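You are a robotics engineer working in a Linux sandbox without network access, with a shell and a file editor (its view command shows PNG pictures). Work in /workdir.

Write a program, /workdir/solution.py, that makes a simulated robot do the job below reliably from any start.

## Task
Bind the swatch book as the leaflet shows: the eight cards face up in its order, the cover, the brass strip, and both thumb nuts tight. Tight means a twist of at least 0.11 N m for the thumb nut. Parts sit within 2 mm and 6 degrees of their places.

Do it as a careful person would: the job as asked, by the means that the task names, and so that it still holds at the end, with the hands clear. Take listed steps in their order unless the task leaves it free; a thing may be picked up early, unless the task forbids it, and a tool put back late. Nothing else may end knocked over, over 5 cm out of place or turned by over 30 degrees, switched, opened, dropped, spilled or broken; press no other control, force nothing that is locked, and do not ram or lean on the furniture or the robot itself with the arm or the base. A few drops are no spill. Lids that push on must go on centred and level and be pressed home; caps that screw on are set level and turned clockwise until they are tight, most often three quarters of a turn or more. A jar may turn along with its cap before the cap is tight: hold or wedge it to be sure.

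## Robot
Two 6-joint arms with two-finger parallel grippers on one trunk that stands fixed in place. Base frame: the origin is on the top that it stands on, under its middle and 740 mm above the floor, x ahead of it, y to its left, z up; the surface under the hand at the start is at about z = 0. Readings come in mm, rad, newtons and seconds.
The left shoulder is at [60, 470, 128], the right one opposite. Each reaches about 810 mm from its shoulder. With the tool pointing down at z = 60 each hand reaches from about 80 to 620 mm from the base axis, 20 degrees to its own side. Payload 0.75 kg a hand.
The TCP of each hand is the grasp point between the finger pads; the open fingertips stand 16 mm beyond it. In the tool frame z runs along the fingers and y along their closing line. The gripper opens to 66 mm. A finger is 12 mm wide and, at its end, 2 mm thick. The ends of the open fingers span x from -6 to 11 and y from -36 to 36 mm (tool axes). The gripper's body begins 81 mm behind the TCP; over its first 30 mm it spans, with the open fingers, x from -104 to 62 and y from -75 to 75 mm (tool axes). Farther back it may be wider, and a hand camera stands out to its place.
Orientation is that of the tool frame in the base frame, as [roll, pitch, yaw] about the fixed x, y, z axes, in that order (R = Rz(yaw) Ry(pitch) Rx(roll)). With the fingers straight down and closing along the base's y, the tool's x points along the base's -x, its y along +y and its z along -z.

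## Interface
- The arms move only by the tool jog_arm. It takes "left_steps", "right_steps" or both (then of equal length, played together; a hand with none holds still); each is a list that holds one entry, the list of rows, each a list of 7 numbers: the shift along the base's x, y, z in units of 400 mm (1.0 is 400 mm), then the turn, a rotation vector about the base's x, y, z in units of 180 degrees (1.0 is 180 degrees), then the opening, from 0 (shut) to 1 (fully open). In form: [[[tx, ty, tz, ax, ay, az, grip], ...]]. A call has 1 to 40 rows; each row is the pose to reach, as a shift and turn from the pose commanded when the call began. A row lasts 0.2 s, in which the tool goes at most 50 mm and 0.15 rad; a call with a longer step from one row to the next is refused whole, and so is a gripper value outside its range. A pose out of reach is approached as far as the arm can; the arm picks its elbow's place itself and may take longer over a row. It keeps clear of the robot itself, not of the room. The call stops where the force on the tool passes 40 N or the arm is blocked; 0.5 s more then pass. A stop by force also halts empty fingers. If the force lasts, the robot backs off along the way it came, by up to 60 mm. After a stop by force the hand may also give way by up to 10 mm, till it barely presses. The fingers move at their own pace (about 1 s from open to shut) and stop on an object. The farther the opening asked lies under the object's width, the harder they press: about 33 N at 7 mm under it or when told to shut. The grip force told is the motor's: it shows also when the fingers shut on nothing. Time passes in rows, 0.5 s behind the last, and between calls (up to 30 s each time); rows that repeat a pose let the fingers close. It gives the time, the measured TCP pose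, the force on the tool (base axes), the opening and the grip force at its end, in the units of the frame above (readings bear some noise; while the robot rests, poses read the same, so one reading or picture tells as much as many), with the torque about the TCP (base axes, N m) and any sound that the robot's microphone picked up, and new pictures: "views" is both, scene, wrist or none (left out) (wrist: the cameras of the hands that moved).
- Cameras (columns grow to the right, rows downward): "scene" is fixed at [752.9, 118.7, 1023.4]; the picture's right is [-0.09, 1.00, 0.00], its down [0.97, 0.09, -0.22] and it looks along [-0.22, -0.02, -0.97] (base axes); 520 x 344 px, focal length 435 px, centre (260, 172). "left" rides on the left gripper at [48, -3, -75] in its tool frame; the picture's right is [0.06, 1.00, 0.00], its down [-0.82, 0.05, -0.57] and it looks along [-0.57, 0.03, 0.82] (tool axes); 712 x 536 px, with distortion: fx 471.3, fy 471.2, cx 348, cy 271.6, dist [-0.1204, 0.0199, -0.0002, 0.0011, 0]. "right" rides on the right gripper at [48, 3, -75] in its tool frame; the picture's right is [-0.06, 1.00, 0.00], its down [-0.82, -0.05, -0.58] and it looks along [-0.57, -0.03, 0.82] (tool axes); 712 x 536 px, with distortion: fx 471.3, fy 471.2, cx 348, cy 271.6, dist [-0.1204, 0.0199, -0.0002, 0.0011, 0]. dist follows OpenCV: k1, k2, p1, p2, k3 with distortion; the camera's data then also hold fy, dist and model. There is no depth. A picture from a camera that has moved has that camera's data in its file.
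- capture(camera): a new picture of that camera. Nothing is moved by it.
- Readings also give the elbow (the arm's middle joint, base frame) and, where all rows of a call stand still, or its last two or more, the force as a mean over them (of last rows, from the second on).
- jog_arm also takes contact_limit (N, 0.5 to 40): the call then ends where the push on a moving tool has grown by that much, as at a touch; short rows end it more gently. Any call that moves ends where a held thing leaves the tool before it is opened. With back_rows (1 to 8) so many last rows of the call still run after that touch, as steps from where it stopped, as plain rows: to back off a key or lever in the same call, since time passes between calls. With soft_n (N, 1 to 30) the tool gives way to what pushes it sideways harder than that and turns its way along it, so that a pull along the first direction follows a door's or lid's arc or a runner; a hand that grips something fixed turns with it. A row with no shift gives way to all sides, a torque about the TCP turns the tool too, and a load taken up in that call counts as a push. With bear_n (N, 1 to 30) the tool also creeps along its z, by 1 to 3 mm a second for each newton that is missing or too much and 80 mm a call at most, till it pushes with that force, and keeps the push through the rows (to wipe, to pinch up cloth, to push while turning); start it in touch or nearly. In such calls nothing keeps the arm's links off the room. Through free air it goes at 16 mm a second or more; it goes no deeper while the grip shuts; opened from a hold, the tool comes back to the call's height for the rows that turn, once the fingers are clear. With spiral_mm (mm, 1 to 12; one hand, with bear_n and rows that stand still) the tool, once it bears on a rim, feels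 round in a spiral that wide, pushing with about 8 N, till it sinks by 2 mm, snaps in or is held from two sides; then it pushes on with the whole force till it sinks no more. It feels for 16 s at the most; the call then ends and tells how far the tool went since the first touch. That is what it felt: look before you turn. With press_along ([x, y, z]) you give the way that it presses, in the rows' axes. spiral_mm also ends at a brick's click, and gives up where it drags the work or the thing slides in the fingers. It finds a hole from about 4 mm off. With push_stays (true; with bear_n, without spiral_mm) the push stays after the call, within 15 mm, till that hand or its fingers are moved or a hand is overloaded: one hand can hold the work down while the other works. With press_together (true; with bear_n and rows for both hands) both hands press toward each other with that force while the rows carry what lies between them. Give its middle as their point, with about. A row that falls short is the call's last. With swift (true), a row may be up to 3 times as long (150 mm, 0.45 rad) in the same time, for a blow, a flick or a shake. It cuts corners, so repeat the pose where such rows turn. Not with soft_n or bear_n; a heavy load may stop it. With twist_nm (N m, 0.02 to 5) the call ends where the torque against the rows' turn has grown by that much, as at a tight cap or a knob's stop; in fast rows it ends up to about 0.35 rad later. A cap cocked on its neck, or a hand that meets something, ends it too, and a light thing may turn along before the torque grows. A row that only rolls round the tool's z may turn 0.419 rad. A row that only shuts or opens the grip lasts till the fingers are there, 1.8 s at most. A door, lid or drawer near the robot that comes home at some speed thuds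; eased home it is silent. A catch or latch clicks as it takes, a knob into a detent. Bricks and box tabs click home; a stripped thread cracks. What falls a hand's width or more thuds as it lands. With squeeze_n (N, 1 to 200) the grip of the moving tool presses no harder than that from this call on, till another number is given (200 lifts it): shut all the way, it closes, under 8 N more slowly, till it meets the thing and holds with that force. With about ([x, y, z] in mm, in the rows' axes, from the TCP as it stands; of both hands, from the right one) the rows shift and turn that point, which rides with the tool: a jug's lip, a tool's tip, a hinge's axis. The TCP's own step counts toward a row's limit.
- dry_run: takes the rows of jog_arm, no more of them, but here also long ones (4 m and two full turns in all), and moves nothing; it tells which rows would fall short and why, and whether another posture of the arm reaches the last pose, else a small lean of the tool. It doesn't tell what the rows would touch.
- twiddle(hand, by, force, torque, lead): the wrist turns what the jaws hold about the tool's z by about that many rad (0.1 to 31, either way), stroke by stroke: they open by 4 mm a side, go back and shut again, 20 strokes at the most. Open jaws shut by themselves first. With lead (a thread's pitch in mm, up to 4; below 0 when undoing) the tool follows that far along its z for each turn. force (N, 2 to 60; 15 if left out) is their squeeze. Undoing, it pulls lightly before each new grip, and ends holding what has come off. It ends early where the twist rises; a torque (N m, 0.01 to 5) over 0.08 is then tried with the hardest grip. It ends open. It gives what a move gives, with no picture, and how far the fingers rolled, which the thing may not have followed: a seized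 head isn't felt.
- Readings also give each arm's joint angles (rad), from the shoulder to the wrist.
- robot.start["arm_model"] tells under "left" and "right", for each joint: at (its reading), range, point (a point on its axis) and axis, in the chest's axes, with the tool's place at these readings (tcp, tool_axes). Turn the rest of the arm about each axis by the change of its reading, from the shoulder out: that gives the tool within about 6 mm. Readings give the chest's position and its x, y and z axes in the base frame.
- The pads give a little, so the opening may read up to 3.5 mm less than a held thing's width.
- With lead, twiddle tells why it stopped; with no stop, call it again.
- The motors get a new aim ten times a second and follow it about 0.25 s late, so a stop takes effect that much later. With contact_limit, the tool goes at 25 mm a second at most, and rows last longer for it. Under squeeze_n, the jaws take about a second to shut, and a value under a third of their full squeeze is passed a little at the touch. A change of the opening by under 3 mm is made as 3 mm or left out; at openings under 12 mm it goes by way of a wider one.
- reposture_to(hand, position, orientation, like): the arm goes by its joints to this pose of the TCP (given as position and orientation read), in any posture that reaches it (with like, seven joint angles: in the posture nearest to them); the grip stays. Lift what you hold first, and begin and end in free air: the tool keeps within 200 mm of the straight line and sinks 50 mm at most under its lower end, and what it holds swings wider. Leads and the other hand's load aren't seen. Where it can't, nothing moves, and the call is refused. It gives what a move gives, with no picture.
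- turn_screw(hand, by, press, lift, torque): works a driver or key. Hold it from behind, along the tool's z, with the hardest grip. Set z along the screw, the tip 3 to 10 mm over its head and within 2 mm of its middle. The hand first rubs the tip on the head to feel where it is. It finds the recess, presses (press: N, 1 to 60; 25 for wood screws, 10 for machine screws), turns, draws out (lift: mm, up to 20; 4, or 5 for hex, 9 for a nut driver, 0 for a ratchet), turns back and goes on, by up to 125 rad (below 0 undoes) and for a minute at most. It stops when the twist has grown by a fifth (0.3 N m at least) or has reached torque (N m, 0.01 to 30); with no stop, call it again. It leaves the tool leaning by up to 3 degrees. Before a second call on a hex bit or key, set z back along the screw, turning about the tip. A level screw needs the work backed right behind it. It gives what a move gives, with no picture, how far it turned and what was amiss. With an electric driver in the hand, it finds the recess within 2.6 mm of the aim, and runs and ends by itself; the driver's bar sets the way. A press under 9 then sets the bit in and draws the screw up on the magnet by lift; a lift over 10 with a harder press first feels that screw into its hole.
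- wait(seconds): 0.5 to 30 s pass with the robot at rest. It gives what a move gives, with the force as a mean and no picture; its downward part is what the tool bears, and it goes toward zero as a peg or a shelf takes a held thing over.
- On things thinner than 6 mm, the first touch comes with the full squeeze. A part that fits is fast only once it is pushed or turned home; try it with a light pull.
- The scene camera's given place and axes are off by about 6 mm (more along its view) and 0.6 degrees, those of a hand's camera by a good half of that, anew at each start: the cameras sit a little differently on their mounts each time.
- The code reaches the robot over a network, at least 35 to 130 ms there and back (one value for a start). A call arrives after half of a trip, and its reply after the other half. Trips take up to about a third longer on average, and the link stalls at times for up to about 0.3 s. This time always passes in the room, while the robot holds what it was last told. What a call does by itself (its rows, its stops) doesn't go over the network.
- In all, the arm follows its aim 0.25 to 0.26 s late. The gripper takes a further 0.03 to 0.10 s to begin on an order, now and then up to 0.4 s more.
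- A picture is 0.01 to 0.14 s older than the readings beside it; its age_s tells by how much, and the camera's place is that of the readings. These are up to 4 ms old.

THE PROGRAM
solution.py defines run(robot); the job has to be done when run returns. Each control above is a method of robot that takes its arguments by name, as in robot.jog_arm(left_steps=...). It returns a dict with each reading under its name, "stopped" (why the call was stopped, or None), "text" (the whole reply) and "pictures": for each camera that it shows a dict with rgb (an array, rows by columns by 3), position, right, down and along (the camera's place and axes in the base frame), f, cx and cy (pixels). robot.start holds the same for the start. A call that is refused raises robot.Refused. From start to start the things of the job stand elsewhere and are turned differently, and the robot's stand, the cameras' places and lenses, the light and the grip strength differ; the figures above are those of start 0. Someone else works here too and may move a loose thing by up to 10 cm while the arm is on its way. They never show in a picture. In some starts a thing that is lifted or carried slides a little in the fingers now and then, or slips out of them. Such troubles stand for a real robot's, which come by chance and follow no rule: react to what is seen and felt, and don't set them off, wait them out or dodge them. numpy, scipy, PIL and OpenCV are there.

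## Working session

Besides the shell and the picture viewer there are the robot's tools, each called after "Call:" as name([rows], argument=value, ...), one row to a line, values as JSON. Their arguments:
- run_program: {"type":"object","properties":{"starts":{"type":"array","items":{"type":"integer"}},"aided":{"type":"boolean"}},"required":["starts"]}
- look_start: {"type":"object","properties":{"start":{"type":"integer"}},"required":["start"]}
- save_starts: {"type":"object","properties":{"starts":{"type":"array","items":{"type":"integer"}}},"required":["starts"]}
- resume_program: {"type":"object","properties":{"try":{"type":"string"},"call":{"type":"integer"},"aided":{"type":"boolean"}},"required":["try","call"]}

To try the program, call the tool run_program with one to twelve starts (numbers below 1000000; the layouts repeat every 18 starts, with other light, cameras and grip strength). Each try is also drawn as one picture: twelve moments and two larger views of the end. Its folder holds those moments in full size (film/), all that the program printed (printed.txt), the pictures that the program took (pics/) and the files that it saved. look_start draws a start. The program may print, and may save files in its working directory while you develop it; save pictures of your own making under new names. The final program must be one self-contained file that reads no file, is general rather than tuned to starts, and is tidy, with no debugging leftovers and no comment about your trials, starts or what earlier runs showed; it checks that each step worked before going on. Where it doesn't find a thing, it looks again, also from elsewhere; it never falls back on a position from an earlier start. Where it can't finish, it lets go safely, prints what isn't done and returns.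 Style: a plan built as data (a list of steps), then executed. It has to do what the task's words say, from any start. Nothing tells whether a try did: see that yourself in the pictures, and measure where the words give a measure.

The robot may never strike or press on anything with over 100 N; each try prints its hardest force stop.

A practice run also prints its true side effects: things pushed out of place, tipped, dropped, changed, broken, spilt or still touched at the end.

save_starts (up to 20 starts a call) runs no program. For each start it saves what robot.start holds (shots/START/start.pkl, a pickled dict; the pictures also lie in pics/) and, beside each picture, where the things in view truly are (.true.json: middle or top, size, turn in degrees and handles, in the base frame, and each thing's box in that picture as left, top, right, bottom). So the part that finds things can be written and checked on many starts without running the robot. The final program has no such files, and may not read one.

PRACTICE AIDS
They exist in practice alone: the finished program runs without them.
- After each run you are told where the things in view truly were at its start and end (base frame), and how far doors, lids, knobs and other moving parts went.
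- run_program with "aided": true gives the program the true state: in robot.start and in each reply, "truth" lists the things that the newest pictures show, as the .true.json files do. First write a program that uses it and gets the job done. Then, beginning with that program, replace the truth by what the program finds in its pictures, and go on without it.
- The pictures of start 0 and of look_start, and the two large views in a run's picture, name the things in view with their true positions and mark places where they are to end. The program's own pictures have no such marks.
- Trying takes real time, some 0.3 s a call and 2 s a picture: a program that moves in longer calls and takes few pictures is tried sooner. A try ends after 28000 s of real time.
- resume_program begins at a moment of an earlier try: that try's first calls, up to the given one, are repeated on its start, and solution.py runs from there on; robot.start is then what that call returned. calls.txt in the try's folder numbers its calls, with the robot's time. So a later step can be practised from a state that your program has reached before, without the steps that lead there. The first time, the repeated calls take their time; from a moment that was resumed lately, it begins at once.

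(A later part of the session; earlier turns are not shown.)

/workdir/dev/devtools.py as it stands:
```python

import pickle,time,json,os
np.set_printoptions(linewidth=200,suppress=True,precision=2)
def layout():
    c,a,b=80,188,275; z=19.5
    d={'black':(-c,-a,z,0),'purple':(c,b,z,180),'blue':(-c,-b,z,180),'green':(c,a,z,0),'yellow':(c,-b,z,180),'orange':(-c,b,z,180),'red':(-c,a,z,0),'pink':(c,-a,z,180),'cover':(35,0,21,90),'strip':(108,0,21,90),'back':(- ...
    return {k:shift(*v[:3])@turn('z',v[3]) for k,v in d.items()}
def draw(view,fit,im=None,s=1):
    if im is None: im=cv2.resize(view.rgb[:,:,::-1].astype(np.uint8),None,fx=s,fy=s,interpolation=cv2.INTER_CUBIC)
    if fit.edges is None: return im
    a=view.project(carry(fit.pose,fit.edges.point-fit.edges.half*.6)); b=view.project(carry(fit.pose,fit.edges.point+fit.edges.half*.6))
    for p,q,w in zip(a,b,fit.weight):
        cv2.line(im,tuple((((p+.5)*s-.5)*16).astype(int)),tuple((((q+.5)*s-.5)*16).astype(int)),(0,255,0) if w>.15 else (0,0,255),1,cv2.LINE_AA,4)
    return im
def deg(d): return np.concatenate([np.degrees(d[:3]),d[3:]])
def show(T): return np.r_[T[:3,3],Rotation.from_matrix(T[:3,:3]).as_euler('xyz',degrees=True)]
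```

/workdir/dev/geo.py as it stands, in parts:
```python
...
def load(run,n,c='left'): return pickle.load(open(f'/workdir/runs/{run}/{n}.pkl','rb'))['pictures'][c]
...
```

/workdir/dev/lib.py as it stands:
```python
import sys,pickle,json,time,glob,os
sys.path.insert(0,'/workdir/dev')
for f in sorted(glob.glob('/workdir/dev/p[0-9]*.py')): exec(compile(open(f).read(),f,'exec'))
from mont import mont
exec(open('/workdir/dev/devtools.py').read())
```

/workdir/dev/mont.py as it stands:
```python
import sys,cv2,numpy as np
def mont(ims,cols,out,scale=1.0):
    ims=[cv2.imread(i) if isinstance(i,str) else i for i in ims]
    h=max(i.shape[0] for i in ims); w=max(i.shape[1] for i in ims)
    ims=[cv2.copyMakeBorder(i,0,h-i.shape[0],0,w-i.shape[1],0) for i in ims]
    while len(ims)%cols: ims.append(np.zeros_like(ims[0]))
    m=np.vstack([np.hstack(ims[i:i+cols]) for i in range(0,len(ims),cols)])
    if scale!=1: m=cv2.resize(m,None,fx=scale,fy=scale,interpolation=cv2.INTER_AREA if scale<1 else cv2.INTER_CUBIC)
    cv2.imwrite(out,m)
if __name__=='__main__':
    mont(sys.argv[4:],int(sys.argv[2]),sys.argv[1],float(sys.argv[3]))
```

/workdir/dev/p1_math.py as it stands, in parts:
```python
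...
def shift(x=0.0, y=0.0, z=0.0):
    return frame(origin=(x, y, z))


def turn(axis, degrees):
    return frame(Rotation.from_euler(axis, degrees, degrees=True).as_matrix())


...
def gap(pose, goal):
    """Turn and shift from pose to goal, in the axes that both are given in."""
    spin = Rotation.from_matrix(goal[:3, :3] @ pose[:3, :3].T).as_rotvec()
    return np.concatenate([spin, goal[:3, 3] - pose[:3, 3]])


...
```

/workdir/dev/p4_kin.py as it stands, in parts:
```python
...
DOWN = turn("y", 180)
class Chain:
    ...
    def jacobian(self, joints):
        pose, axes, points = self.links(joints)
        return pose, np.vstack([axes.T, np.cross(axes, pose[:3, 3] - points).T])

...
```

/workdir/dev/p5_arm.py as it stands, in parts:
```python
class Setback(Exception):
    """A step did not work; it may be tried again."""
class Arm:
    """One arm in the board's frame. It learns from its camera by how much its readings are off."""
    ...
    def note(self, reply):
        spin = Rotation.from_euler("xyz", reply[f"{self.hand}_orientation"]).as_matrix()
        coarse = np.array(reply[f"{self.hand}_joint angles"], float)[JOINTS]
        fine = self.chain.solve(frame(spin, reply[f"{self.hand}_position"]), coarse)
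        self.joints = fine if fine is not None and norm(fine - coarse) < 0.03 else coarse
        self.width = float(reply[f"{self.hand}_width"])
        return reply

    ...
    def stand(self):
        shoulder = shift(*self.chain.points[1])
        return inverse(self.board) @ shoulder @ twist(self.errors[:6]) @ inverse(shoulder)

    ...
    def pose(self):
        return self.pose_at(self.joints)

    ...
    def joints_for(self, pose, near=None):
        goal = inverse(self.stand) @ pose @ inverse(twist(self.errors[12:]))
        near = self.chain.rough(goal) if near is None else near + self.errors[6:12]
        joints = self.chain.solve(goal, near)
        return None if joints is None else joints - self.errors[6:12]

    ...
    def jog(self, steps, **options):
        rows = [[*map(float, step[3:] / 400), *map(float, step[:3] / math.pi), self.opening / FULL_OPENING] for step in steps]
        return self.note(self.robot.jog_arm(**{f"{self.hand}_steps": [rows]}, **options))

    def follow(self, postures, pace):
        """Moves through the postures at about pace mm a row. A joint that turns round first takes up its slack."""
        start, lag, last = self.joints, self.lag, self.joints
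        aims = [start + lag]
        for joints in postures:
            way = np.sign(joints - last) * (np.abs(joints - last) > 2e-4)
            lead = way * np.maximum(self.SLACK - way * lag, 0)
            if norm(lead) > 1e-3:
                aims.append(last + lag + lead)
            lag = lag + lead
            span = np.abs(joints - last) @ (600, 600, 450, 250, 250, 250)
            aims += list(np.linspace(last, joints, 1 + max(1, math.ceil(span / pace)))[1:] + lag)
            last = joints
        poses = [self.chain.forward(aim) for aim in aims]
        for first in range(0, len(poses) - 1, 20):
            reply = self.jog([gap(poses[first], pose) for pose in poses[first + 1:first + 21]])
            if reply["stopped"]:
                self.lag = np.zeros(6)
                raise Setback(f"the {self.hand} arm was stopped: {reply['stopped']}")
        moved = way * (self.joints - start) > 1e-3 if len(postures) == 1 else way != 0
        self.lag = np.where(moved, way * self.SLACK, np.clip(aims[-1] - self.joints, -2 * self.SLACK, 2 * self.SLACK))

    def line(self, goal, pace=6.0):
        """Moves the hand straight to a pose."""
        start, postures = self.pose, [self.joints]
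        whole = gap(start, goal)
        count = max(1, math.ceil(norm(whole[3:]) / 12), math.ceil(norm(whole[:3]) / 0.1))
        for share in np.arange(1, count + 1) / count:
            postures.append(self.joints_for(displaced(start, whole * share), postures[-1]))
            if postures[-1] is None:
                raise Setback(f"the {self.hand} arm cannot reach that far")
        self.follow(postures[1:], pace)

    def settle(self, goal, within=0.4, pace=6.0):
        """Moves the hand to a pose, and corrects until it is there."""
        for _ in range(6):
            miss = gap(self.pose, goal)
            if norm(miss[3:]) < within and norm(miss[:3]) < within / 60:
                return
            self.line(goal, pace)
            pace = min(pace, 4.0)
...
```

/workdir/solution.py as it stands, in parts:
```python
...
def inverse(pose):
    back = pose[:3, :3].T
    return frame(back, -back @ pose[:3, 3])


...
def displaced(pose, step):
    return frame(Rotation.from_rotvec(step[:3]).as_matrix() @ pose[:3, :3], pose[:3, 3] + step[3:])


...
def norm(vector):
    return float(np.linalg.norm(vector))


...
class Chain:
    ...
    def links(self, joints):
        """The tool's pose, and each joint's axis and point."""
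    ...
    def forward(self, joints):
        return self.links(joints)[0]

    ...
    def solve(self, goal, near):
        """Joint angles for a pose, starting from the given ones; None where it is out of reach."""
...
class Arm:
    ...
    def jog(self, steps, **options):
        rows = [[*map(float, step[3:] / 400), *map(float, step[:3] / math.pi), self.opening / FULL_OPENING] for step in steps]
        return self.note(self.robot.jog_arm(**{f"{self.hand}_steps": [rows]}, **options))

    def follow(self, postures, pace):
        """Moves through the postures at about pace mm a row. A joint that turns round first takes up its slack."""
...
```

```bash
cd /workdir/dev && cat > /tmp/a.py <<'EOF'
exec(open('/workdir/dev/lib.py').read())
np.set_printoptions(linewidth=220,suppress=True,precision=1,formatter={'float':lambda x:f'{x:6.1f}'})
st=pickle.load(open('/workdir/shots/0/start.pkl','rb'))
class R: start=st
def P(x,y,z,yaw,lean): return shift(x,y,z)@turn('z',yaw)@DOWN@turn('y',lean)
a=Arm(R,'left',shift(460,100,0)); q0=a.joints_for(P(-60,0,140,90,20)); print(q0*1000)
A=pickle.load(open(f'../runs/008_start0/log.pkl','rb'));B=pickle.load(open(f'../runs/008_start8/log.pkl','rb'))
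s=np.array([1e3]*3+[1]*3)
F=a.chain.forward
print(gap(F(q0+A[69][1]),F(q0+A[70][1]))*s)
for i in range(64,92): print(i,gap(F(q0+A[i-1][2]),F(q0+A[i][2]))*s,gap(F(q0+B[i-1][2]),F(q0+B[i][2]))*s)
EOF
python3 /tmp/a.py; sed -n 60,70p ../runs/008_start0/calls.txt
```

```text
[ 725.7  356.4 1417.8  285.3 1145.4 2206.6]
[   1.9    3.6   -0.3   -0.8   -0.2   -1.4]
64 [   6.8    7.7   -1.8   -1.5    1.1   -1.0] [   4.9    7.7    1.1   -1.3    0.7   -0.9]
65 [   0.0    0.0    0.0    0.0   -0.1   -0.1] [  -2.0   -1.9   -1.3   -0.2   -0.5    0.5]
66 [  -2.9   -2.9    0.1    0.2   -0.7   -0.1] [   4.0    2.1    1.3   -1.8   -0.9   -1.0]
67 [   3.8    6.8   -0.4   -1.5   -0.6   -1.6] [  -2.0    1.9    1.4   -0.3   -0.4   -0.5]
68 [   0.0    0.1    0.1   -0.8   -1.2   -0.9] [  -2.0    2.8    0.1   -0.3   -0.2   -1.1]
69 [   3.9    2.9   -1.0   -0.6    0.4   -0.8] [  12.8   10.7   -0.8   -1.8    0.9   -3.5]
70 [  -0.0    1.8   -1.6   -0.6    0.2   -0.6] [  -1.0    0.0   -1.0   -0.2   -1.3   -0.7]
71 [   2.6   13.5   -0.7   -1.8   -0.5   -2.4] [  -2.0    1.2    1.7   -0.7   -0.6   -0.9]
72 [   0.0    0.0    0.0   -0.2   -0.0   -0.2] [   2.0    1.9    0.4   -0.4    0.2   -1.4]
73 [   2.9    3.9   -1.2   -1.0   -1.3   -2.6] [  -1.1    4.7    0.4   -0.6    0.1   -1.3]
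74 [  -0.0    1.0    1.7   -0.3    0.1   -0.5] [  11.7   10.9    1.3   -1.9    0.8   -3.9]
75 [   1.9    3.8   -1.2   -0.9    0.1   -1.8] [   2.0    0.2   -1.1   -1.2   -1.1    0.1]
76 [   1.9    1.9   -2.7   -0.6   -0.5   -0.8] [   0.8    8.5   -0.8   -0.9   -0.2   -2.8]
77 [   2.0    1.1    1.8   -1.1    0.1   -1.4] [   0.0   -0.0    0.0    0.0   -0.0   -0.1]
78 [   2.9    4.8   -1.5   -1.0    0.1   -2.4] [  -0.1    2.9    2.1   -0.4   -0.6   -0.9]
79 [   4.6   11.0    7.6   -1.0   -0.3   -3.2] [  -0.0    1.8   -0.5   -0.3    0.2   -1.9]
80 [   2.0    0.1   -1.0   -0.7   -0.2   -0.2] [  -1.1    2.8   -1.0   -1.0   -0.5   -0.2]
81 [  -5.2    6.5    1.9   -1.1   -1.1   -0.4] [  -1.0    1.8   -0.6   -0.3    0.3   -0.8]
82 [   3.6    8.8    0.3   -1.0    0.2   -2.9] [  14.6   12.2    0.1   -3.0   -0.2   -3.6]
83 [  -1.0   -0.1   -0.9   -0.3   -0.1   -0.4] [  -2.0   -1.1   -1.6   -0.2   -0.4   -0.1]
84 [   0.0    0.0   -2.0   -1.0   -0.8   -0.4] [  -2.1    2.8    2.1   -0.2   -0.7   -1.1]
85 [   8.6    8.2    0.4   -1.9    0.6   -2.0] [  -0.1    1.9   -0.6    0.0   -0.2   -0.4]
86 [   1.0   -0.8    0.3   -0.5   -0.4   -0.4] [   4.0    1.2    1.9   -1.5    0.7   -3.0]
87 [   0.8    4.7   -1.4    0.0   -0.3   -2.1] [   7.5   13.6   -4.3   -2.1    0.7   -3.0]
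88 [   1.0    2.9    3.4   -1.4    1.2   -2.8] [  -0.9   -2.9    0.9    0.6   -0.9   -0.1]
89 [   9.4   11.1   -2.4   -1.6    0.8   -2.6] [  -2.1    2.8    1.1   -0.4   -0.4   -0.5]
90 [  -0.1    1.9   -1.6   -0.3    0.1   -0.1] [   4.7    5.9   -1.9   -1.0    1.1   -1.0]
91 [   1.0    0.1    2.0    0.2    0.2   -0.1] [   3.0    0.1   -1.0   -0.0   -0.0   -0.3]
60 61.1 s jog_arm
61 61.9 s jog_arm
62 62.6 s jog_arm
63 63.4 s jog_arm
64 64.2 s jog_arm
65 65.0 s jog_arm
66 65.7 s jog_arm
67 66.5 s jog_arm
68 67.3 s jog_arm
69 68.0 s jog_arm
70 68.8 s jog_arm
```

```bash
cd /workdir/dev && cat > x3.py <<'EOF'

def run(robot):
    st=robot.start
    board=shift(460,100,0)
    arms={h:Arm(robot,h,board) for h in ('left','right')}
    def P(x,y,z,yaw,lean): return shift(x,y,z)@turn('z',yaw)@DOWN@turn('y',lean)
    def go(arm,T): arm.follow([arm.joints_for(T)],45)
    L,R=arms['left'],arms['right']
    go(R,inverse(board)@P(280,-440,200,0,0)); go(L,P(-60,0,140,90,20))
    log=[]; a=L
    def step(d,tag,n=1,hold=0,**kw):
        d=np.array(d,float); r=a.jog([d*(i+1)/n for i in range(n)]+[d]*hold,**kw); log.append((tag,d,a.joints,{k:v for k,v in r.items() if k.startswith('left') or k=='clock'}))
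    for i in range(20): step([0,0,0,0,0,-1],'z')
    for i in range(20): step([.002,0,0,0,0,0],'rx')
    for i in range(20): step([0,0,.002,0,0,0],'rz')
    for i in range(20): step([0,0,0,1,0,0],'x')
    for i in range(20): step([0,0,0,-1,0,0],'-x')
    for i in range(20): step([0,0,0,0,0,1],'-z')
    for i in range(20): step([0,0,0,0,0,-1],'z2',1,3)
    for i in range(20): step([-.002,0,0,0,0,0],'-rx',4,2)
    for i in range(20): step([0,0,0,0,0,-1],'zc',1,0,contact_limit=30)
    for i in range(10): step([0,0,0,0,0,0],'zero',5)
    pickle.dump(log,open('log.pkl','wb'))
EOF
cat p[1-5]*.py devtools.py x3.py > ../solution.py
```

```text
(no output)
```

Call:
run_program(starts=[0], aided=true)

```text
start 0: the program ran to its end; ended at 205 s after 195 calls; force stops 0; side effects: none; picture: runs/009_start0/film.png
truly, at the start (base frame, mm): black swatch card middle [380.0, -88.0, 18.0], turned 0.0 degrees; purple swatch card middle [540.0, 375.0, 18.0], turned 180.0 degrees; blue swatch card middle [380.0, -175.0, 18.0], turned 180.0 degrees; green swatch card middle [540.0, 288.0, 18.0], turned 0.0 degrees; yellow swatch card middle [540.0, -175.0, 18.0], turned 180.0 degrees; orange swatch card middle [380.0, 375.0, 18.0], turned 180.0 degrees; red swatch card middle [380.0, 288.0, 18.0], turned 0.0 degrees; pink swatch card middle [540.0, -88.0, 18.0], turned 180.0 degrees; swatch book cover middle [495.0, 100.0, 19.0], turned 90.0 degrees; brass strip middle [568.0, 100.0, 19.0], turned 90.0 degrees; thumb nut middle [315.0, -23.0, 16.0], turned -88.0 degrees; thumb nut middle [356.0, 217.0, 16.0], turned 23.0 degrees; swatch book leaflet middle [178.0, 74.0, 133.0], turned 93.0 degrees; swatch book back middle [385.0, 100.0, 32.0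], turned 90.0 degrees; swatch work board middle [460.0, 100.0, 9.0], turned 90.0 degrees
truly, at the end (base frame, mm): black swatch card middle [380.0, -88.0, 18.0], turned 0.0 degrees; purple swatch card middle [540.0, 375.0, 18.0], turned 180.0 degrees; blue swatch card middle [380.0, -175.0, 18.0], turned 180.0 degrees; green swatch card middle [540.0, 288.0, 18.0], turned 0.0 degrees; yellow swatch card middle [540.0, -175.0, 18.0], turned 180.0 degrees; orange swatch card middle [380.0, 375.0, 18.0], turned 180.0 degrees; red swatch card middle [380.0, 288.0, 18.0], turned 0.0 degrees; pink swatch card middle [540.0, -88.0, 18.0], turned 180.0 degrees; swatch book cover middle [495.0, 100.0, 19.0], turned 90.0 degrees; brass strip middle [568.0, 100.0, 19.0], turned 90.0 degrees; thumb nut middle [315.0, -23.0, 16.0], turned -88.0 degrees; thumb nut middle [356.0, 217.0, 16.0], turned 23.0 degrees; swatch book back middle [385.0, 100.0, 32.0], turned 90.0 degrees; swatch work board middle [460.0, 100.0, 9.0], turned 90.0 degrees; swatch book leaflet middle [178.0, 74.0, 133.0], turned 93.0 degrees
```

```bash
cd /workdir/dev && cat > /tmp/a.py <<'EOF'
exec(open('/workdir/dev/lib.py').read())
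np.set_printoptions(linewidth=220,suppress=True,precision=1,formatter={'float':lambda x:f'{x:5.1f}'})
st=pickle.load(open('/workdir/shots/0/start.pkl','rb'))
class R: start=st
a=Arm(R,'left',shift(460,100,0))
A=pickle.load(open(f'../runs/009_start0/log.pkl','rb'))
s=np.array([1e3]*3+[1]*3)
F=a.chain.forward
for i in range(1,len(A)):
    if A[i][0] in ('rz','-x','-z','zero') and i%4: continue
    if A[i][0] in ('z2','zc','-rx','x') and i%20<8: continue
    r=A[i][3]; J=a.chain.jacobian(A[i][2])[1].copy(); J[3:]/=1000
    tau=J.T@np.r_[r['left_wrist_torque'],r['left_force']]
    print(f'{A[i][0]:4}',gap(F(A[i-1][2]),F(A[i][2]))*s,(A[i][2]-A[i-1][2])*1e3,tau*[1,1,1,10,10,10])
EOF
python3 /tmp/a.py
```

```text
z    [  2.0   0.0   2.0   0.0   0.6  -2.3] [ -0.2   0.8   6.2  -1.3  -6.0   0.6] [  0.4  -2.2  -2.0   1.8  -4.5  -1.9]
z    [ -0.0   1.0   1.7   0.1  -0.1  -0.5] [ -0.1   1.0   0.1   0.4  -0.8   1.4] [  0.2  -1.9  -1.4   1.0  -0.9  -1.5]
z    [ -2.0  -1.9   0.6  -0.0  -0.6  -0.8] [  0.9   0.2   2.8   0.6  -6.0  -0.1] [  0.6  -1.7  -1.5   2.3  -2.5  -1.4]
z    [  2.0   1.9   0.4  -0.1   0.6  -1.2] [ -0.7   0.9   2.2  -0.1  -0.3  -0.4] [  0.6  -2.0  -2.1   3.0  -5.6  -1.0]
z    [ -2.0  -1.0   2.3  -0.0   0.1  -1.0] [ -0.3  -1.0   5.4   1.3  -6.7   0.0] [  0.2  -1.6  -1.7   1.4  -5.2  -1.2]
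z    [  2.0   1.0   1.7  -0.4   0.1  -1.5] [  0.9   0.9   3.3  -1.2  -2.8   2.3] [  0.4  -2.5  -2.5   3.4  -7.0  -0.4]
z    [ -0.0   1.9  -0.6  -0.1   0.1  -0.6] [ -0.6   1.0   0.5   1.6   0.3  -1.6] [  0.3  -1.6  -1.0   1.0   0.7  -0.2]
z    [ -2.0  -0.0   2.0   0.3  -0.0  -0.9] [ -0.9   0.4   2.9   1.9  -4.7  -0.5] [ -0.0  -1.8  -1.9   1.9  -5.1   0.5]
z    [  2.0   0.0  -0.0  -0.7   0.5  -1.8] [  0.8  -0.6   6.7  -1.2  -4.9  -0.1] [  0.2  -1.3  -1.6   1.8  -5.6   0.1]
z    [ -0.0   0.0   1.0   0.1  -0.1  -0.3] [  0.1   0.6   0.1  -0.1  -1.0   0.9] [  0.3  -1.3  -0.9   1.6  -0.1   0.2]
z    [ -2.0  -0.0  -0.0   0.4  -0.4  -0.8] [ -0.5   1.8   0.3   2.1  -3.2  -2.0] [  0.1  -1.7  -1.4   2.0  -1.9   0.7]
z    [  2.0   1.9   1.4   0.2  -0.0  -1.1] [ -0.1   2.9  -1.1  -0.6   0.6   1.7] [  0.2  -1.6  -1.2   2.1  -1.2   0.8]
z    [ -2.0  -1.9  -1.4  -0.3   0.1  -0.9] [  0.1  -1.6   6.1   1.4  -6.6  -3.5] [  0.1  -1.9  -2.1   2.7  -7.0   1.0]
z    [  2.0   0.0   0.0   0.0   0.1  -0.2] [  0.4   0.7  -0.8  -1.9   1.2   1.3] [  0.4  -1.7  -2.1   4.2  -6.9   0.9]
z    [ -2.0  -0.0   1.0   0.4  -0.1  -1.8] [ -0.9   1.9   3.7   2.5  -6.6  -2.4] [  0.0  -1.2  -1.0   0.8  -1.6   0.6]
z    [ -0.0   0.0   0.0   0.1  -0.0  -0.2] [ -0.1   0.4   0.0   0.1  -0.4  -0.3] [  0.3  -1.7  -2.0   3.0  -6.5   0.4]
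z    [  0.0  -1.0   1.3   0.1   0.1  -0.8] [  0.1   0.1   2.6  -0.5  -3.7   0.6] [  0.0  -1.9  -1.9   2.4  -4.8   0.4]
z    [ -0.0   1.0  -0.3  -0.6   0.2  -1.6] [  0.3   0.0   5.5   1.3  -4.6  -1.7] [ -0.0  -1.6  -1.3   1.5  -1.6   0.5]
z    [ -0.0  -0.0  -0.0   0.3   0.1  -0.9] [ -0.6   1.3   1.0   0.4  -2.1  -1.3] [  0.2  -1.6  -1.6   2.8  -3.9   0.5]
rx   [  0.0   0.0   2.0  -0.1   0.0  -0.2] [  0.3  -0.4   1.3  -0.4  -1.5   2.2] [  0.2  -2.0  -1.9   3.0  -4.8   0.7]
rx   [  2.0   1.0  -2.3   0.0  -0.0  -0.5] [  0.1   2.0  -1.8  -0.7   2.3  -1.5] [  0.0  -1.5  -0.9   1.4   0.1   0.7]
rx   [ -0.0  -0.0  -0.0   0.0   0.1  -0.2] [ -0.2  -0.0   0.7   0.1  -0.6  -0.4] [  0.1  -1.3  -0.6   0.8   1.5   0.6]
rx   [  2.0   1.9  -0.6  -0.7   0.4  -0.6] [  0.4  -0.3   2.2  -0.3   0.9   0.1] [  0.2  -1.0   0.4   1.7   6.3   0.3]
rx   [  2.0   2.9   0.1   0.2  -0.0  -0.8] [ -0.5   3.3  -2.8   0.2   3.0   0.3] [  0.2  -0.5   0.9   0.5   9.0  -0.0]
rx   [ -0.0   0.0   0.0   0.0  -0.0  -0.1] [  0.0   0.1   0.2   0.0  -0.3  -0.1] [  0.2  -0.8   0.6   1.0   8.1   0.3]
rx   [  0.0  -0.0   0.0   0.0  -0.0  -0.1] [  0.0   0.1   0.2   0.0  -0.3  -0.1] [  0.2  -0.6   0.6   0.9   7.4   0.4]
rx   [  4.9   4.8  -2.5  -0.8   0.6  -1.3] [  0.2   2.4  -0.3  -0.7   5.2  -0.9] [  0.7   0.7   2.8  -0.0  17.6  -0.3]
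rx   [  8.1  -3.7   6.2   1.2   1.6  -0.7] [ -0.3   0.3   0.2 -10.6  -0.0   9.2] [  0.3  -0.3   2.3  -1.1  17.6  -0.8]
rx   [  0.0  -0.0   2.0  -0.0   0.0  -0.0] [  0.2  -0.3   0.5  -0.4  -0.7   2.2] [ -0.2   0.2   1.5  -2.3  10.0  -0.5]
rx   [ -0.0   0.0  -0.0   0.0  -0.0  -0.0] [ -0.0   0.0   0.0   0.0  -0.0  -0.0] [ -0.3   0.6   2.8  -3.8  17.4  -0.4]
rx   [  0.0  -0.0  -0.0   0.0  -0.1   0.1] [  0.2   0.1  -0.5  -0.1   0.4   0.3] [  0.4   0.7   3.0  -1.5  18.2  -0.6]
rx   [  9.0  -1.7   0.6  -0.3   1.1  -0.4] [  2.0  -0.4   0.1  -9.7   3.7   6.4] [  0.4   0.4   2.9  -1.1  18.8  -0.6]
rx   [  0.0  -1.0   0.3  -0.0  -0.1  -0.0] [  0.5  -0.3   0.4  -0.8  -1.0   0.7] [  0.2   0.3   2.9  -2.0  19.7  -0.6]
rx   [ -0.0  -0.0   0.0   0.1  -0.1   0.1] [  0.0   0.4  -0.9  -0.1   0.5   0.2] [  0.2   0.9   3.0  -2.4  17.7  -0.7]
rx   [  8.8   7.9   1.8  -0.2   0.5  -0.9] [  0.1   6.0  -8.1  -3.3  12.9   6.0] [ -0.1   0.6   3.6  -4.0  23.5  -0.7]
rx   [ -0.0   1.9  -0.6  -0.1   0.0   0.1] [ -0.4   0.6  -1.3   1.4   2.3  -0.9] [ -0.1   1.0   3.8  -4.3  23.1  -0.9]
rx   [  0.0  -1.9   0.5   0.1  -0.1   0.1] [  0.6  -0.6   0.6  -1.5  -1.7   1.2] [  0.2   0.8   3.5  -2.5  21.6  -0.2]
rx   [  0.0  -0.0   0.0   0.0  -0.1   0.1] [  0.2   0.1  -0.6  -0.1   0.4   0.3] [  0.8   1.4   3.8  -1.5  22.0  -0.8]
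rx   [  0.0  -0.0   0.0   0.1  -0.1  -0.0] [  0.0   0.5  -0.7  -0.0   0.3   0.1] [  0.5   1.2   3.4  -2.0  19.9  -0.7]
rz   [ -2.0  -0.0   0.0   0.1  -0.1   0.1] [ -0.6  -0.4   0.7   1.9  -1.4  -1.5] [  0.3   0.6   3.1  -1.9  19.8  -0.7]
rz   [ -0.0   0.0  -0.0   0.1  -0.1   0.1] [  0.0   0.4  -0.9  -0.1   0.6   0.2] [  0.2   1.1   4.0  -3.6  24.9  -1.0]
rz   [ -1.9  -2.0   0.5   0.3  -0.6   0.2] [  0.5   0.1  -0.6   0.2  -2.5   0.5] [ -0.4  -0.2   1.0  -2.1   9.1  -0.7]
rz   [  0.1  -1.9   0.5   0.1   0.0   0.0] [  0.5  -0.7   1.1  -1.5  -2.0   1.0] [ -0.7  -0.7  -0.4  -1.9   0.6  -0.5]
rz   [ -0.0   0.0   0.0   0.0   0.0   0.0] [  0.0   0.0   0.0   0.0   0.0   0.0] [  0.3   0.2   0.8  -0.9   4.0  -1.4]
x    [  1.0   0.1  -0.0   0.4   0.1  -0.6] [ -0.4   1.7  -0.9  -0.7  -0.1  -0.3] [  0.8   0.9   3.8  -1.2  24.9   0.9]
x    [ -1.0  -0.1  -0.0   2.1  -0.1   0.7] [ -3.2   4.4  -9.3   0.9   4.8  -2.5] [  1.1   1.0   4.0  -0.4  25.5   1.0]
x    [ -0.0  -0.0   0.0   0.5  -0.2  -0.4] [ -0.4   2.1  -1.9   0.1  -0.0  -0.5] [  1.3   1.2   4.2  -0.0  25.9   0.5]
x    [  0.1  -1.9   0.5   1.1   0.6   0.5] [ -1.9  -0.0  -1.7  -1.3   0.6  -1.0] [  0.9   1.2   4.1  -0.8  25.9   0.8]
x    [ -2.0  -0.1   0.0   0.9  -1.1   0.9] [ -0.1   3.1  -7.7   1.2   3.2   0.3] [  1.3   1.7   4.4   0.2  25.6   0.5]
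x    [ -0.0  -0.0   0.0   1.6  -0.1  -0.3] [ -2.1   4.5  -6.2   0.2   2.1  -1.8] [  0.9   1.1   4.1  -0.6  25.4   1.1]
x    [ -0.0   0.0  -0.0   0.8   0.6   0.2] [ -2.1   0.5  -1.5   0.3   1.4  -1.9] [  0.8   1.2   4.0  -0.7  24.6   0.9]
x    [  0.0   0.0  -0.0   0.5  -0.4  -0.2] [ -0.1   2.3  -3.1  -0.1   0.7   0.1] [  0.7   1.3   4.2  -1.7  25.5   0.9]
x    [  2.0   0.1   0.0   1.1   0.3  -0.3] [ -1.5   3.2  -4.5  -1.5   2.9  -0.5] [  0.5   1.1   4.0  -2.0  24.4   0.9]
x    [ -0.1   1.9  -0.5   0.5  -0.4  -0.4] [ -0.7   3.5  -4.3   1.5   2.4  -1.1] [  1.1   1.3   4.1  -0.6  24.9   0.9]
x    [  0.0  -0.0   0.0   2.1   0.4  -0.5] [ -3.6   4.9  -6.2   0.5   2.1  -3.4] [  0.9   1.3   4.1  -0.9  24.8   0.9]
x    [ -0.0   0.0   0.0   0.6  -0.5  -0.4] [ -0.0   3.0  -3.5  -0.0   0.5   0.1] [  0.9   1.2   4.3  -0.9  26.7   0.6]
-x   [ -0.0   0.0   2.0   0.4   0.7   0.0] [ -1.5  -0.8   1.4  -0.0  -0.6   0.4] [  0.6   0.3   2.3  -0.4  16.4   0.0]
-x   [  0.0  -0.0   0.0   0.3   0.2   0.2] [ -0.7   0.1  -0.9   0.1   0.9  -0.6] [ -0.3  -1.0  -2.1   0.3 -11.2  -0.7]
-x   [  0.0   0.0   0.0  -1.0  -0.5  -0.2] [  2.2  -1.2   2.7  -0.2  -1.9   1.9] [ -1.2   0.2  -3.4  -2.4 -25.9  -1.5]
-x   [  0.0  -0.0  -0.0  -1.4   0.3   0.4] [  1.5  -4.6   6.0  -0.1  -1.7   1.2] [ -1.0   0.2  -3.7  -1.3 -27.9  -1.4]
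-x   [ -0.0   0.0   0.0  -1.0   0.7   0.4] [  0.3  -4.4   5.7   0.1  -1.4   0.0] [ -0.8  -0.4  -4.0   0.1 -27.3  -0.9]
-z   [  0.0  -0.0   0.0  -0.7   0.2   0.5] [  0.7  -2.6   2.5  -0.1  -0.0   0.8] [ -1.0  -0.5  -4.1   0.0 -28.0  -0.7]
-z   [  0.8   2.9  -1.8  -0.8   0.2  -0.0] [  0.1  -0.5   0.6   1.5   3.0  -1.5] [ -0.2   1.8  -0.0  -0.9  -8.9  -0.7]
-z   [ -0.1   1.9  -0.5   0.0   0.1   0.8] [ -0.8  -0.0  -2.7   1.3   4.3  -0.7] [  0.0   2.7   2.4  -2.5   5.9  -1.0]
-z   [ -0.1   1.9   2.5  -0.4   0.3   0.5] [ -0.3  -1.6   0.8   0.9   1.7   2.4] [ -0.0   2.6   1.3  -2.0  -2.3  -1.1]
-z   [ -0.1   1.9  -1.5  -0.4  -0.0   0.8] [ -0.1  -0.6  -1.8   1.4   4.0  -1.1] [ -0.4   2.9   1.7  -3.9  -0.6  -1.2]
z2   [  0.1  -1.9   0.5   0.2  -0.1  -0.0] [  0.5  -0.2   0.3  -1.5  -1.7   1.1] [ -0.9  -1.2  -2.8  -1.1 -14.9  -0.1]
z2   [  0.0  -0.0  -0.0  -0.1   0.0  -0.1] [  0.1  -0.2   0.6   0.0  -0.5   0.0] [ -0.3  -0.4  -2.3   0.0 -14.4  -0.4]
z2   [ -1.9  -2.0   0.5   0.2  -0.2  -0.0] [  0.1  -0.8   1.7   0.2  -3.7  -0.2] [ -0.1  -0.6  -2.6   1.7 -15.8   0.3]
z2   [  0.0   0.0   0.0   0.1   0.3  -0.8] [ -0.6   0.2   2.4   0.4  -2.4  -1.3] [ -0.4  -1.0  -2.8   0.8 -15.4   0.3]
z2   [ -1.9  -2.0   0.5   0.1  -0.2  -0.9] [  0.2  -0.3   3.9   0.5  -6.4  -0.8] [ -0.4  -0.9  -2.4   0.9 -13.5   0.6]
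z2   [ -0.0  -0.0  -0.0   0.1  -0.1  -0.1] [  0.0   0.6  -0.5  -0.0  -0.0   0.0] [  0.1  -1.0  -1.8   1.8  -8.3   0.5]
z2   [ -0.9  -2.0   0.5  -0.0   0.1  -0.8] [  0.2  -0.9   4.3  -0.3  -5.6  -0.4] [ -0.1  -1.7  -2.7   2.3 -12.0   0.7]
z2   [  1.0   0.1  -0.0  -0.2   0.1  -0.3] [  0.4  -0.0   0.9  -0.8  -0.3   0.6] [ -0.3  -1.2  -2.3   0.9 -11.1   0.9]
z2   [ -1.0  -0.1   0.0  -0.2  -0.1  -0.9] [  0.2   0.1   3.1   1.1  -3.8  -1.0] [  0.1  -1.3  -2.1   2.2  -8.8   0.6]
z2   [ -1.9  -1.1  -0.7   0.2  -0.2  -0.1] [ -0.3  -0.1   0.9   1.3  -2.6  -2.0] [ -0.3  -1.4  -1.5  -0.4  -4.5   0.2]
z2   [ -0.0   0.0  -0.0  -0.0   0.0  -0.3] [ -0.0   0.3   0.6   0.1  -0.9  -0.2] [ -0.6  -1.2  -2.1  -0.1 -10.0   0.6]
z2   [  0.1  -1.9  -1.4  -0.1  -0.2  -1.0] [  0.9   0.4   2.7  -0.9  -4.4  -1.3] [ -0.4  -1.9  -2.5   1.2  -9.2   0.7]
-rx  [  0.0  -0.0   0.0  -0.1   0.1  -0.2] [ -0.0  -0.3   1.1   0.1  -0.8  -0.2] [  0.1  -0.6  -1.6   1.8  -9.6   0.4]
-rx  [ -7.3   4.4  -1.4  -1.2  -1.2   0.5] [  0.1  -1.2   1.6   9.6  -1.2  -4.4] [  0.2  -1.1  -2.0   4.7  -9.1   1.4]
-rx  [ -0.0   0.0   0.0   0.0   0.2  -0.3] [ -0.3  -0.2   1.3   0.2  -1.0  -0.6] [ -0.2  -1.1  -2.1   2.9 -10.3   1.4]
-rx  [ -0.0  -0.0  -2.0   0.1   0.1  -0.2] [ -0.5   0.5  -0.1   0.5   0.2  -2.7] [ -0.4  -0.9  -2.0   2.1 -10.1   1.4]
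-rx  [ -3.9  -2.1  -1.4   0.4   0.2  -2.8] [ -1.6   1.0   9.0   3.9 -12.9  -7.5] [ -0.3  -1.3  -3.0   2.6 -15.8   1.1]
-rx  [  0.0  -0.0   0.0  -0.1   0.2  -0.2] [ -0.2  -0.5   1.5   0.2  -0.9  -0.5] [ -0.3  -0.2  -1.9   0.5 -13.1   0.3]
-rx  [  0.0  -0.0   0.0  -0.0   0.1  -0.0] [ -0.2  -0.2   0.4   0.0  -0.1  -0.2] [  0.5  -0.2  -1.2   2.5  -8.0   0.4]
-rx  [  0.0  -0.0   0.0  -0.1   0.2  -0.1] [ -0.2  -0.6   1.3   0.1  -0.6  -0.4] [ -0.2  -0.6  -2.5   1.7 -15.3   0.1]
-rx  [ -3.0  -0.2  -0.0   0.0  -0.5   0.1] [ -0.1  -0.2   0.5   2.7  -2.3  -1.4] [ -0.4  -0.1  -2.3   0.7 -15.4   0.6]
-rx  [ -0.0   0.0   0.0  -0.0   0.2  -0.1] [ -0.3  -0.3   0.9   0.1  -0.5  -0.5] [  0.1  -1.0  -3.2   3.7 -17.9   0.4]
-rx  [ -0.0  -0.0   0.0   0.0   0.1  -0.1] [ -0.2  -0.1   0.5   0.1  -0.4  -0.3] [ -0.3  -0.8  -2.9   1.8 -17.4   0.2]
-rx  [ -4.0  -0.2   0.0   0.1  -0.5   0.1] [ -0.5  -0.3   1.0   3.7  -3.1  -2.4] [ -0.2  -0.8  -2.8   2.1 -16.7   0.5]
zc   [ -1.9  -2.0   0.6  -0.2  -0.1  -0.8] [  0.5  -1.1   5.0   0.8  -6.7  -0.9] [  0.6  -1.7  -2.1   4.0  -6.8   0.6]
zc   [  0.1  -1.9   0.6   0.4   0.0  -0.3] [  0.0   0.3   0.5  -1.3  -2.4   0.5] [  0.3  -1.8  -2.3   3.4  -8.0   0.5]
zc   [ -1.0  -0.1  -0.0   0.1  -0.0  -0.3] [ -0.4   0.2   1.0   1.2  -1.6  -1.3] [ -0.0  -1.6  -2.0   1.9  -6.6   0.4]
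zc   [  0.0  -0.0  -0.0  -0.1  -0.1  -0.6] [  0.3   0.6   1.1   0.2  -1.8  -0.2] [ -0.0  -1.4  -1.7   1.7  -5.6   0.5]
zc   [ -1.9  -2.0   0.6   0.3  -0.1  -0.5] [ -0.2  -0.2   2.5   0.8  -5.0  -1.2] [  0.2  -1.8  -1.6   3.0  -3.2   0.8]
zc   [  0.0  -0.0  -0.0  -0.1   0.2  -0.4] [ -0.2  -0.3   1.8   0.3  -1.4  -0.7] [  0.2  -1.7  -1.9   3.0  -5.4   0.5]
zc   [  1.9   2.0  -1.6  -0.4   0.5  -2.2] [ -0.3   2.1   4.0   0.9  -2.7  -3.1] [  0.5  -1.8  -2.0   3.9  -6.2   0.6]
zc   [ -1.9  -2.0   0.6   0.3  -0.1  -0.1] [ -0.2  -0.6   1.7   0.6  -3.8  -0.8] [  0.0  -2.0  -2.0   2.9  -5.4   0.8]
zc   [  0.0  -0.0   2.0  -0.2   0.1  -0.8] [  0.3  -0.1   3.0  -0.0  -3.4   1.6] [  0.3  -1.7  -1.7   3.0  -4.1   0.6]
zc   [  0.0   0.0  -0.0   0.3  -0.1  -0.5] [ -0.3   1.5  -0.6   0.2  -0.8  -0.6] [  0.3  -2.0  -1.5   2.2  -1.8   0.1]
zc   [ -0.0  -0.0  -0.0  -0.1   0.2  -0.6] [ -0.2  -0.0   2.1   0.4  -2.0  -0.8] [  0.3  -2.0  -2.0   3.4  -5.2   0.5]
zc   [  0.1  -0.9   0.3   0.4  -0.1  -1.5] [ -0.1   2.4   1.5  -0.1  -4.5  -1.0] [  0.2  -2.3  -2.1   3.5  -5.0   0.8]
zero [ -1.1   0.9  -0.3  -0.1   0.1  -0.5] [ -0.6   0.2   1.7   2.1  -1.5  -2.1] [  0.1  -1.8  -1.7   2.1  -3.5   0.3]
zero [ -0.0  -0.0  -0.0   0.0   0.1  -0.3] [ -0.2   0.1   0.9   0.2  -0.9  -0.5] [  0.4  -1.0  -0.4   2.4   2.2   1.1]
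zero [ -0.0   0.0  -0.0   0.1   0.2  -0.5] [ -0.5   0.4   1.2   0.4  -1.4  -1.0] [ -0.1  -1.1  -0.7   1.0  -0.0   0.9]
```

```bash
cd /workdir/dev && python3 - <<'EOF'
s=open('p5_arm.py').read()
i=s.index('    def follow(')
s=s[:i]+'''    def follow(self, postures, pace):
        """Moves through the postures at about pace mm a row. A joint that turns round first takes up its slack."""
        lag, last = self.lag, self.joints
        aims = [last + lag]
        for joints in postures:
            lead = np.clip(3 * (joints - last) + lag, -self.SLACK, self.SLACK) - lag
            lead = np.where(lead * (joints - last) > 0, lead, 0.0)
            if norm(lead) > 3e-3:
                aims.append(last + lag + lead)
            lag = lag + lead
            span = np.abs(joints - last) @ (600, 600, 450, 250, 250, 250)
            aims += list(np.linspace(last, joints, 1 + max(1, math.ceil(span / pace)))[1:] + lag)
            last = joints
        poses = [self.chain.forward(aim) for aim in aims]
        for first in range(0, len(poses) - 1, 16):
            self.jog([gap(poses[first], pose) for pose in poses[first + 1:first + 17]])
        self.lag = lag

    def line(self, goal, pace=6.0):
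        """Moves the hand straight to a pose."""
        start, postures = self.pose, [self.joints]
        whole = gap(start, goal)
        count = max(1, math.ceil(norm(whole[3:]) / 25), math.ceil(norm(whole[:3]) / 0.2))
        for share in np.arange(1, count + 1) / count:
            postures.append(self.reach(displaced(start, whole * share), postures[-1]))
        self.follow(postures[1:], pace)

    def reach(self, pose, near):
        joints = self.joints_for(pose, near)
        if joints is None:
            raise Setback(f"the {self.hand} arm cannot reach that far")
        return joints

    def carriage(self):
        """How the three big joints shift the wrist: as the readings count it, and truly."""
        ways = []
        for joints in (self.joints, self.joints + self.errors[6:12]):
            _, axes, points = self.chain.links(joints)
            ways.append(np.cross(axes[:3], points[4] - points[:3]).T)
        return ways[0], self.stand[:3, :3] @ ways[1]

    def nudge(self, by):
        """Shifts the hand a little without turning a big joint round, which its slack would swallow."""
        read, true = self.carriage()
        turns = np.linalg.solve(true, by)
        turns = np.where(turns * self.lag[:3] < 0, 0.0, turns)
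        step, count = np.r_[0, 0, 0, read @ turns], math.ceil(norm(by) / 1.5 + 0.01)
        self.jog([step * (row + 1) / count for row in range(count)])

    def come_down(self, goal, within):
        """Comes to a pose from above and aslant, so that each big joint arrives from one side only."""
        joints = self.reach(goal, self.joints)
        sinking = np.sign(self.reach(shift(z=-5) @ goal, joints) - joints)
        sinking[0] = 1.0 if joints[0] > self.joints[0] else -1.0
        _, axes, points = self.chain.links(joints + self.errors[6:12])
        ways = self.stand[:3, :3] @ np.cross(axes[:3], points[4] - points[:3]).T
        lead_in = -ways @ (sinking[:3] * (0.006, 0.010, 0.012))
        self.line(shift(*2.2 * lead_in) @ goal)
        self.line(shift(*lead_in) @ goal, 3.0)
        self.lag[:3] = sinking[:3] * self.SLACK[:3]
        for _ in range(7):
            miss = goal[:3, 3] - self.pose[:3, 3]
            if norm(miss) < within:
                break
            self.nudge(0.6 * miss)

    def set_opening(self, opening, **options):
        self.opening = float(opening)
        return self.jog([np.zeros(6)] * 3, **options)
'''
s=s.replace('''        return self.note(self.robot.jog_arm(**{f"{self.hand}_steps": [rows]}, **options))
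''','''        reply = self.note(self.robot.jog_arm(**{f"{self.hand}_steps": [rows]}, **options))
        if reply["stopped"]:
            self.lag = np.zeros(6)
            raise Setback(f"the {self.hand} arm was stopped: {reply['stopped']}")
        return reply
''')
open('p5_arm.py','w').write(s)
EOF
cat > x4.py <<'EOF'

def run(robot):
    st=robot.start
    np.set_printoptions(linewidth=220,suppress=True,precision=1,formatter={'float':lambda x:f'{x:5.1f}'})
    board=shift(460,100,0)
    arms={h:Arm(robot,h,board) for h in ('left','right')}
    def P(x,y,z,yaw,lean): return shift(x,y,z)@turn('z',yaw)@DOWN@turn('y',lean)
    def go(arm,T): arm.follow([arm.joints_for(T)],45)
    L,R=arms['left'],arms['right']
    go(R,inverse(board)@P(280,-440,200,0,0))
    log=[]
    for a in (L,R):
        def jog(steps,f=a.jog,a=a,**k):
            r=f(steps,**k); log.append(a.pose); return r
        a.jog=jog
    for a,T in [(L,P(-75,0,110,90,25)),(L,P(-75,-50,110,90,0)),(L,P(-75,0,110,-90,-20)),(L,P(-80,275,100,180,20)),(L,P(108,-30,100,90,32)),(R,P(-75,0,110,-90,33)),(R,P(-80,-188,100,0,0))]:
        if a is R and norm(L.pose[:2,3]-(-180,340))>50: go(L,inverse(board)@P(280,440,200,0,0))
        go(a,shift(z=60)@T)
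        for k in range(2):
            a.line(shift(z=30)@T); log.clear(); a.come_down(T,.4)
            print(a.hand,a.joints,'approach',deg(gap(T,a.pose)),'|',*[t[:3,3]-T[:3,3] for t in log[1:]])
            log.clear()
            for z in (-3,-6,-10,-15,-20,-25,-30):
                m=T[:3,3]+(0,0,z)-a.pose[:3,3]; a.nudge(m*(.6,.6,1))
            print('      down',*[t[:3,3]-T[:3,3] for t in log],deg(gap(T,a.pose))[:3])
            S=a.pose; log.clear(); a.line(shift(z=8)@S,3); a.line(shift(z=20)@S); print('      up',*[t[:3,3]-S[:3,3] for t in log])
EOF
cat p[1-5]*.py devtools.py x4.py > ../solution.py
```

```text
(no output)
```

Call:
run_program(starts=[0], aided=true)

```text
start 0: the program crashed; ended at 275 s after 160 calls; force stops 0; side effects: none; picture: runs/010_start0/film.png
truly, at the start (base frame, mm): black swatch card middle [380.0, -88.0, 18.0], turned 0.0 degrees; purple swatch card middle [540.0, 375.0, 18.0], turned 180.0 degrees; blue swatch card middle [380.0, -175.0, 18.0], turned 180.0 degrees; green swatch card middle [540.0, 288.0, 18.0], turned 0.0 degrees; yellow swatch card middle [540.0, -175.0, 18.0], turned 180.0 degrees; orange swatch card middle [380.0, 375.0, 18.0], turned 180.0 degrees; red swatch card middle [380.0, 288.0, 18.0], turned 0.0 degrees; pink swatch card middle [540.0, -88.0, 18.0], turned 180.0 degrees; swatch book cover middle [495.0, 100.0, 19.0], turned 90.0 degrees; brass strip middle [568.0, 100.0, 19.0], turned 90.0 degrees; thumb nut middle [315.0, -23.0, 16.0], turned -88.0 degrees; thumb nut middle [356.0, 217.0, 16.0], turned 23.0 degrees; swatch book leaflet middle [178.0, 74.0, 133.0], turned 93.0 degrees; swatch book back middle [385.0, 100.0, 32.0], turned 90.0 degrees; swatch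 work board middle [460.0, 100.0, 9.0], turned 90.0 degrees
truly, at the end (base frame, mm): black swatch card middle [380.0, -88.0, 18.0], turned 0.0 degrees; purple swatch card middle [540.0, 375.0, 18.0], turned 180.0 degrees; blue swatch card middle [380.0, -175.0, 18.0], turned 180.0 degrees; green swatch card middle [540.0, 288.0, 18.0], turned 0.0 degrees; yellow swatch card middle [540.0, -175.0, 18.0], turned 180.0 degrees; orange swatch card middle [380.0, 375.0, 18.0], turned 180.0 degrees; red swatch card middle [380.0, 288.0, 18.0], turned 0.0 degrees; pink swatch card middle [540.0, -88.0, 18.0], turned 180.0 degrees; swatch book cover middle [495.0, 100.0, 19.0], turned 90.0 degrees; brass strip middle [568.0, 100.0, 19.0], turned 90.0 degrees; thumb nut middle [315.0, -23.0, 16.0], turned -88.0 degrees; thumb nut middle [356.0, 217.0, 16.0], turned 23.0 degrees; swatch book back middle [385.0, 100.0, 32.0], turned 90.0 degrees; swatch work board middle [460.0, 100.0, 9.0], turned 90.0 degrees; swatch book leaflet middle [178.0, 74.0, 133.0], turned 93.0 degrees
 1.0 -24.1] [  1.0   0.7 -29.7] [  0.1  -0.1   0.4]
      up [ -0.4   1.3   3.1] [  0.2  -0.8  21.4]
left [  0.8   0.3   1.5   0.3   1.0  -0.9] approach [  0.1  -0.2  -0.0  -0.3   0.1   0.2] | [  2.1   2.7   8.2] [  1.3   1.6   3.4] [ -0.1   0.0   0.7] [ -0.2   0.1   0.4] [ -0.3   0.1   0.2]
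      down [  0.4  -0.3  -3.3] [  0.1   0.3  -6.8] [ -0.5   0.3  -8.7] [ -0.0  -0.4 -15.4] [ -0.5  -0.2 -19.6] [  0.1  -0.7 -25.2] [ -0.4  -0.3 -30.5] [  0.1  -0.2   0.5]
      up [ -2.1   0.4   6.2] [  1.0   0.2  19.5]
left [  0.7   0.3   1.5   0.3   1.0  -0.9] approach [ -0.1   0.6   0.0  -0.1   0.2  -0.0] | [  0.7   3.8   4.2] [ -0.0   2.3   1.5] [  0.8   1.5   1.1] [ -0.1   0.2  -0.0]
      down [  0.3  -0.8  -1.5] [ -0.3  -0.6  -6.4] [ -0.1  -0.8  -9.2] [ -0.7  -1.0 -15.8] [ -0.6  -1.1 -19.7] [ -0.9  -0.9 -25.1] [ -1.1  -0.6 -29.7] [ -0.2   0.5   0.0]
      up [  0.2   1.0   4.5] [ -0.4   0.8  19.7]
left [  0.4  -0.2   2.3  -0.2   0.7  -2.7] approach [ -0.1   0.1   0.1   0.2   0.2   0.2] | [ -1.5  -2.2   5.3] [ -0.9  -2.3   2.1] [ -0.2   0.1   0.7] [  0.3   0.2   0.3] [  0.2   0.2   0.2]
      down [ -0.2   0.3  -2.3] [  0.4  -0.2  -6.4] [ -0.8   0.6 -10.5] [  0.1   0.2 -14.1] [  0.8   0.1 -19.6] [  0.6   0.6 -26.0] [  0.1   0.5 -30.2] [ -0.0   0.2  -0.2]
      up [ -1.1   0.7   9.1] [ -0.1   0.3  20.2]
left [  0.4  -0.2   2.3  -0.2   0.7  -2.7] approach [  0.0  -0.1   0.0  -0.6   0.5  -0.7] | [ -0.2  -2.0   6.4] [ -0.3  -1.0   1.9] [  0.7  -0.1   0.8] [  0.6  -0.1   0.3] [ -0.3   0.2  -0.3] [ -0.4   0.3  -0.4] [ -0.5   0.4  -0.6] [ -0.6   0.5  -0.7]
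      down [  0.3   0.4  -2.3] [  0.6   0.4  -5.8] [  1.1   0.0  -9.8] [  0.9   0.2 -15.0] [  0.0   0.2 -19.8] [ -0.1   0.4 -26.0] [  0.1   0.7 -30.9] [ -0.0  -0.3  -0.5]
      up [ -0.8   1.2  10.0] [ -0.1  -0.8  19.6]
Traceback (most recent call last):
  File "solution.py", line 697, in run
    go(a,shift(z=60)@T)
    ~~^^^^^^^^^^^^^^^^^
  File "solution.py", line 687, in go
    def go(arm,T): arm.follow([arm.joints_for(T)],45)
                   ~~~~~~~~~~^^^^^^^^^^^^^^^^^^^^^^^^
  File "solution.py", line 600, in follow
    lead = np.clip(3 * (joints - last) + lag, -self.SLACK, self.SLACK) - lag
                        ~~~~~~~^~~~~~
TypeError: unsupported operand type(s) for -: 'NoneType' and 'float'
```

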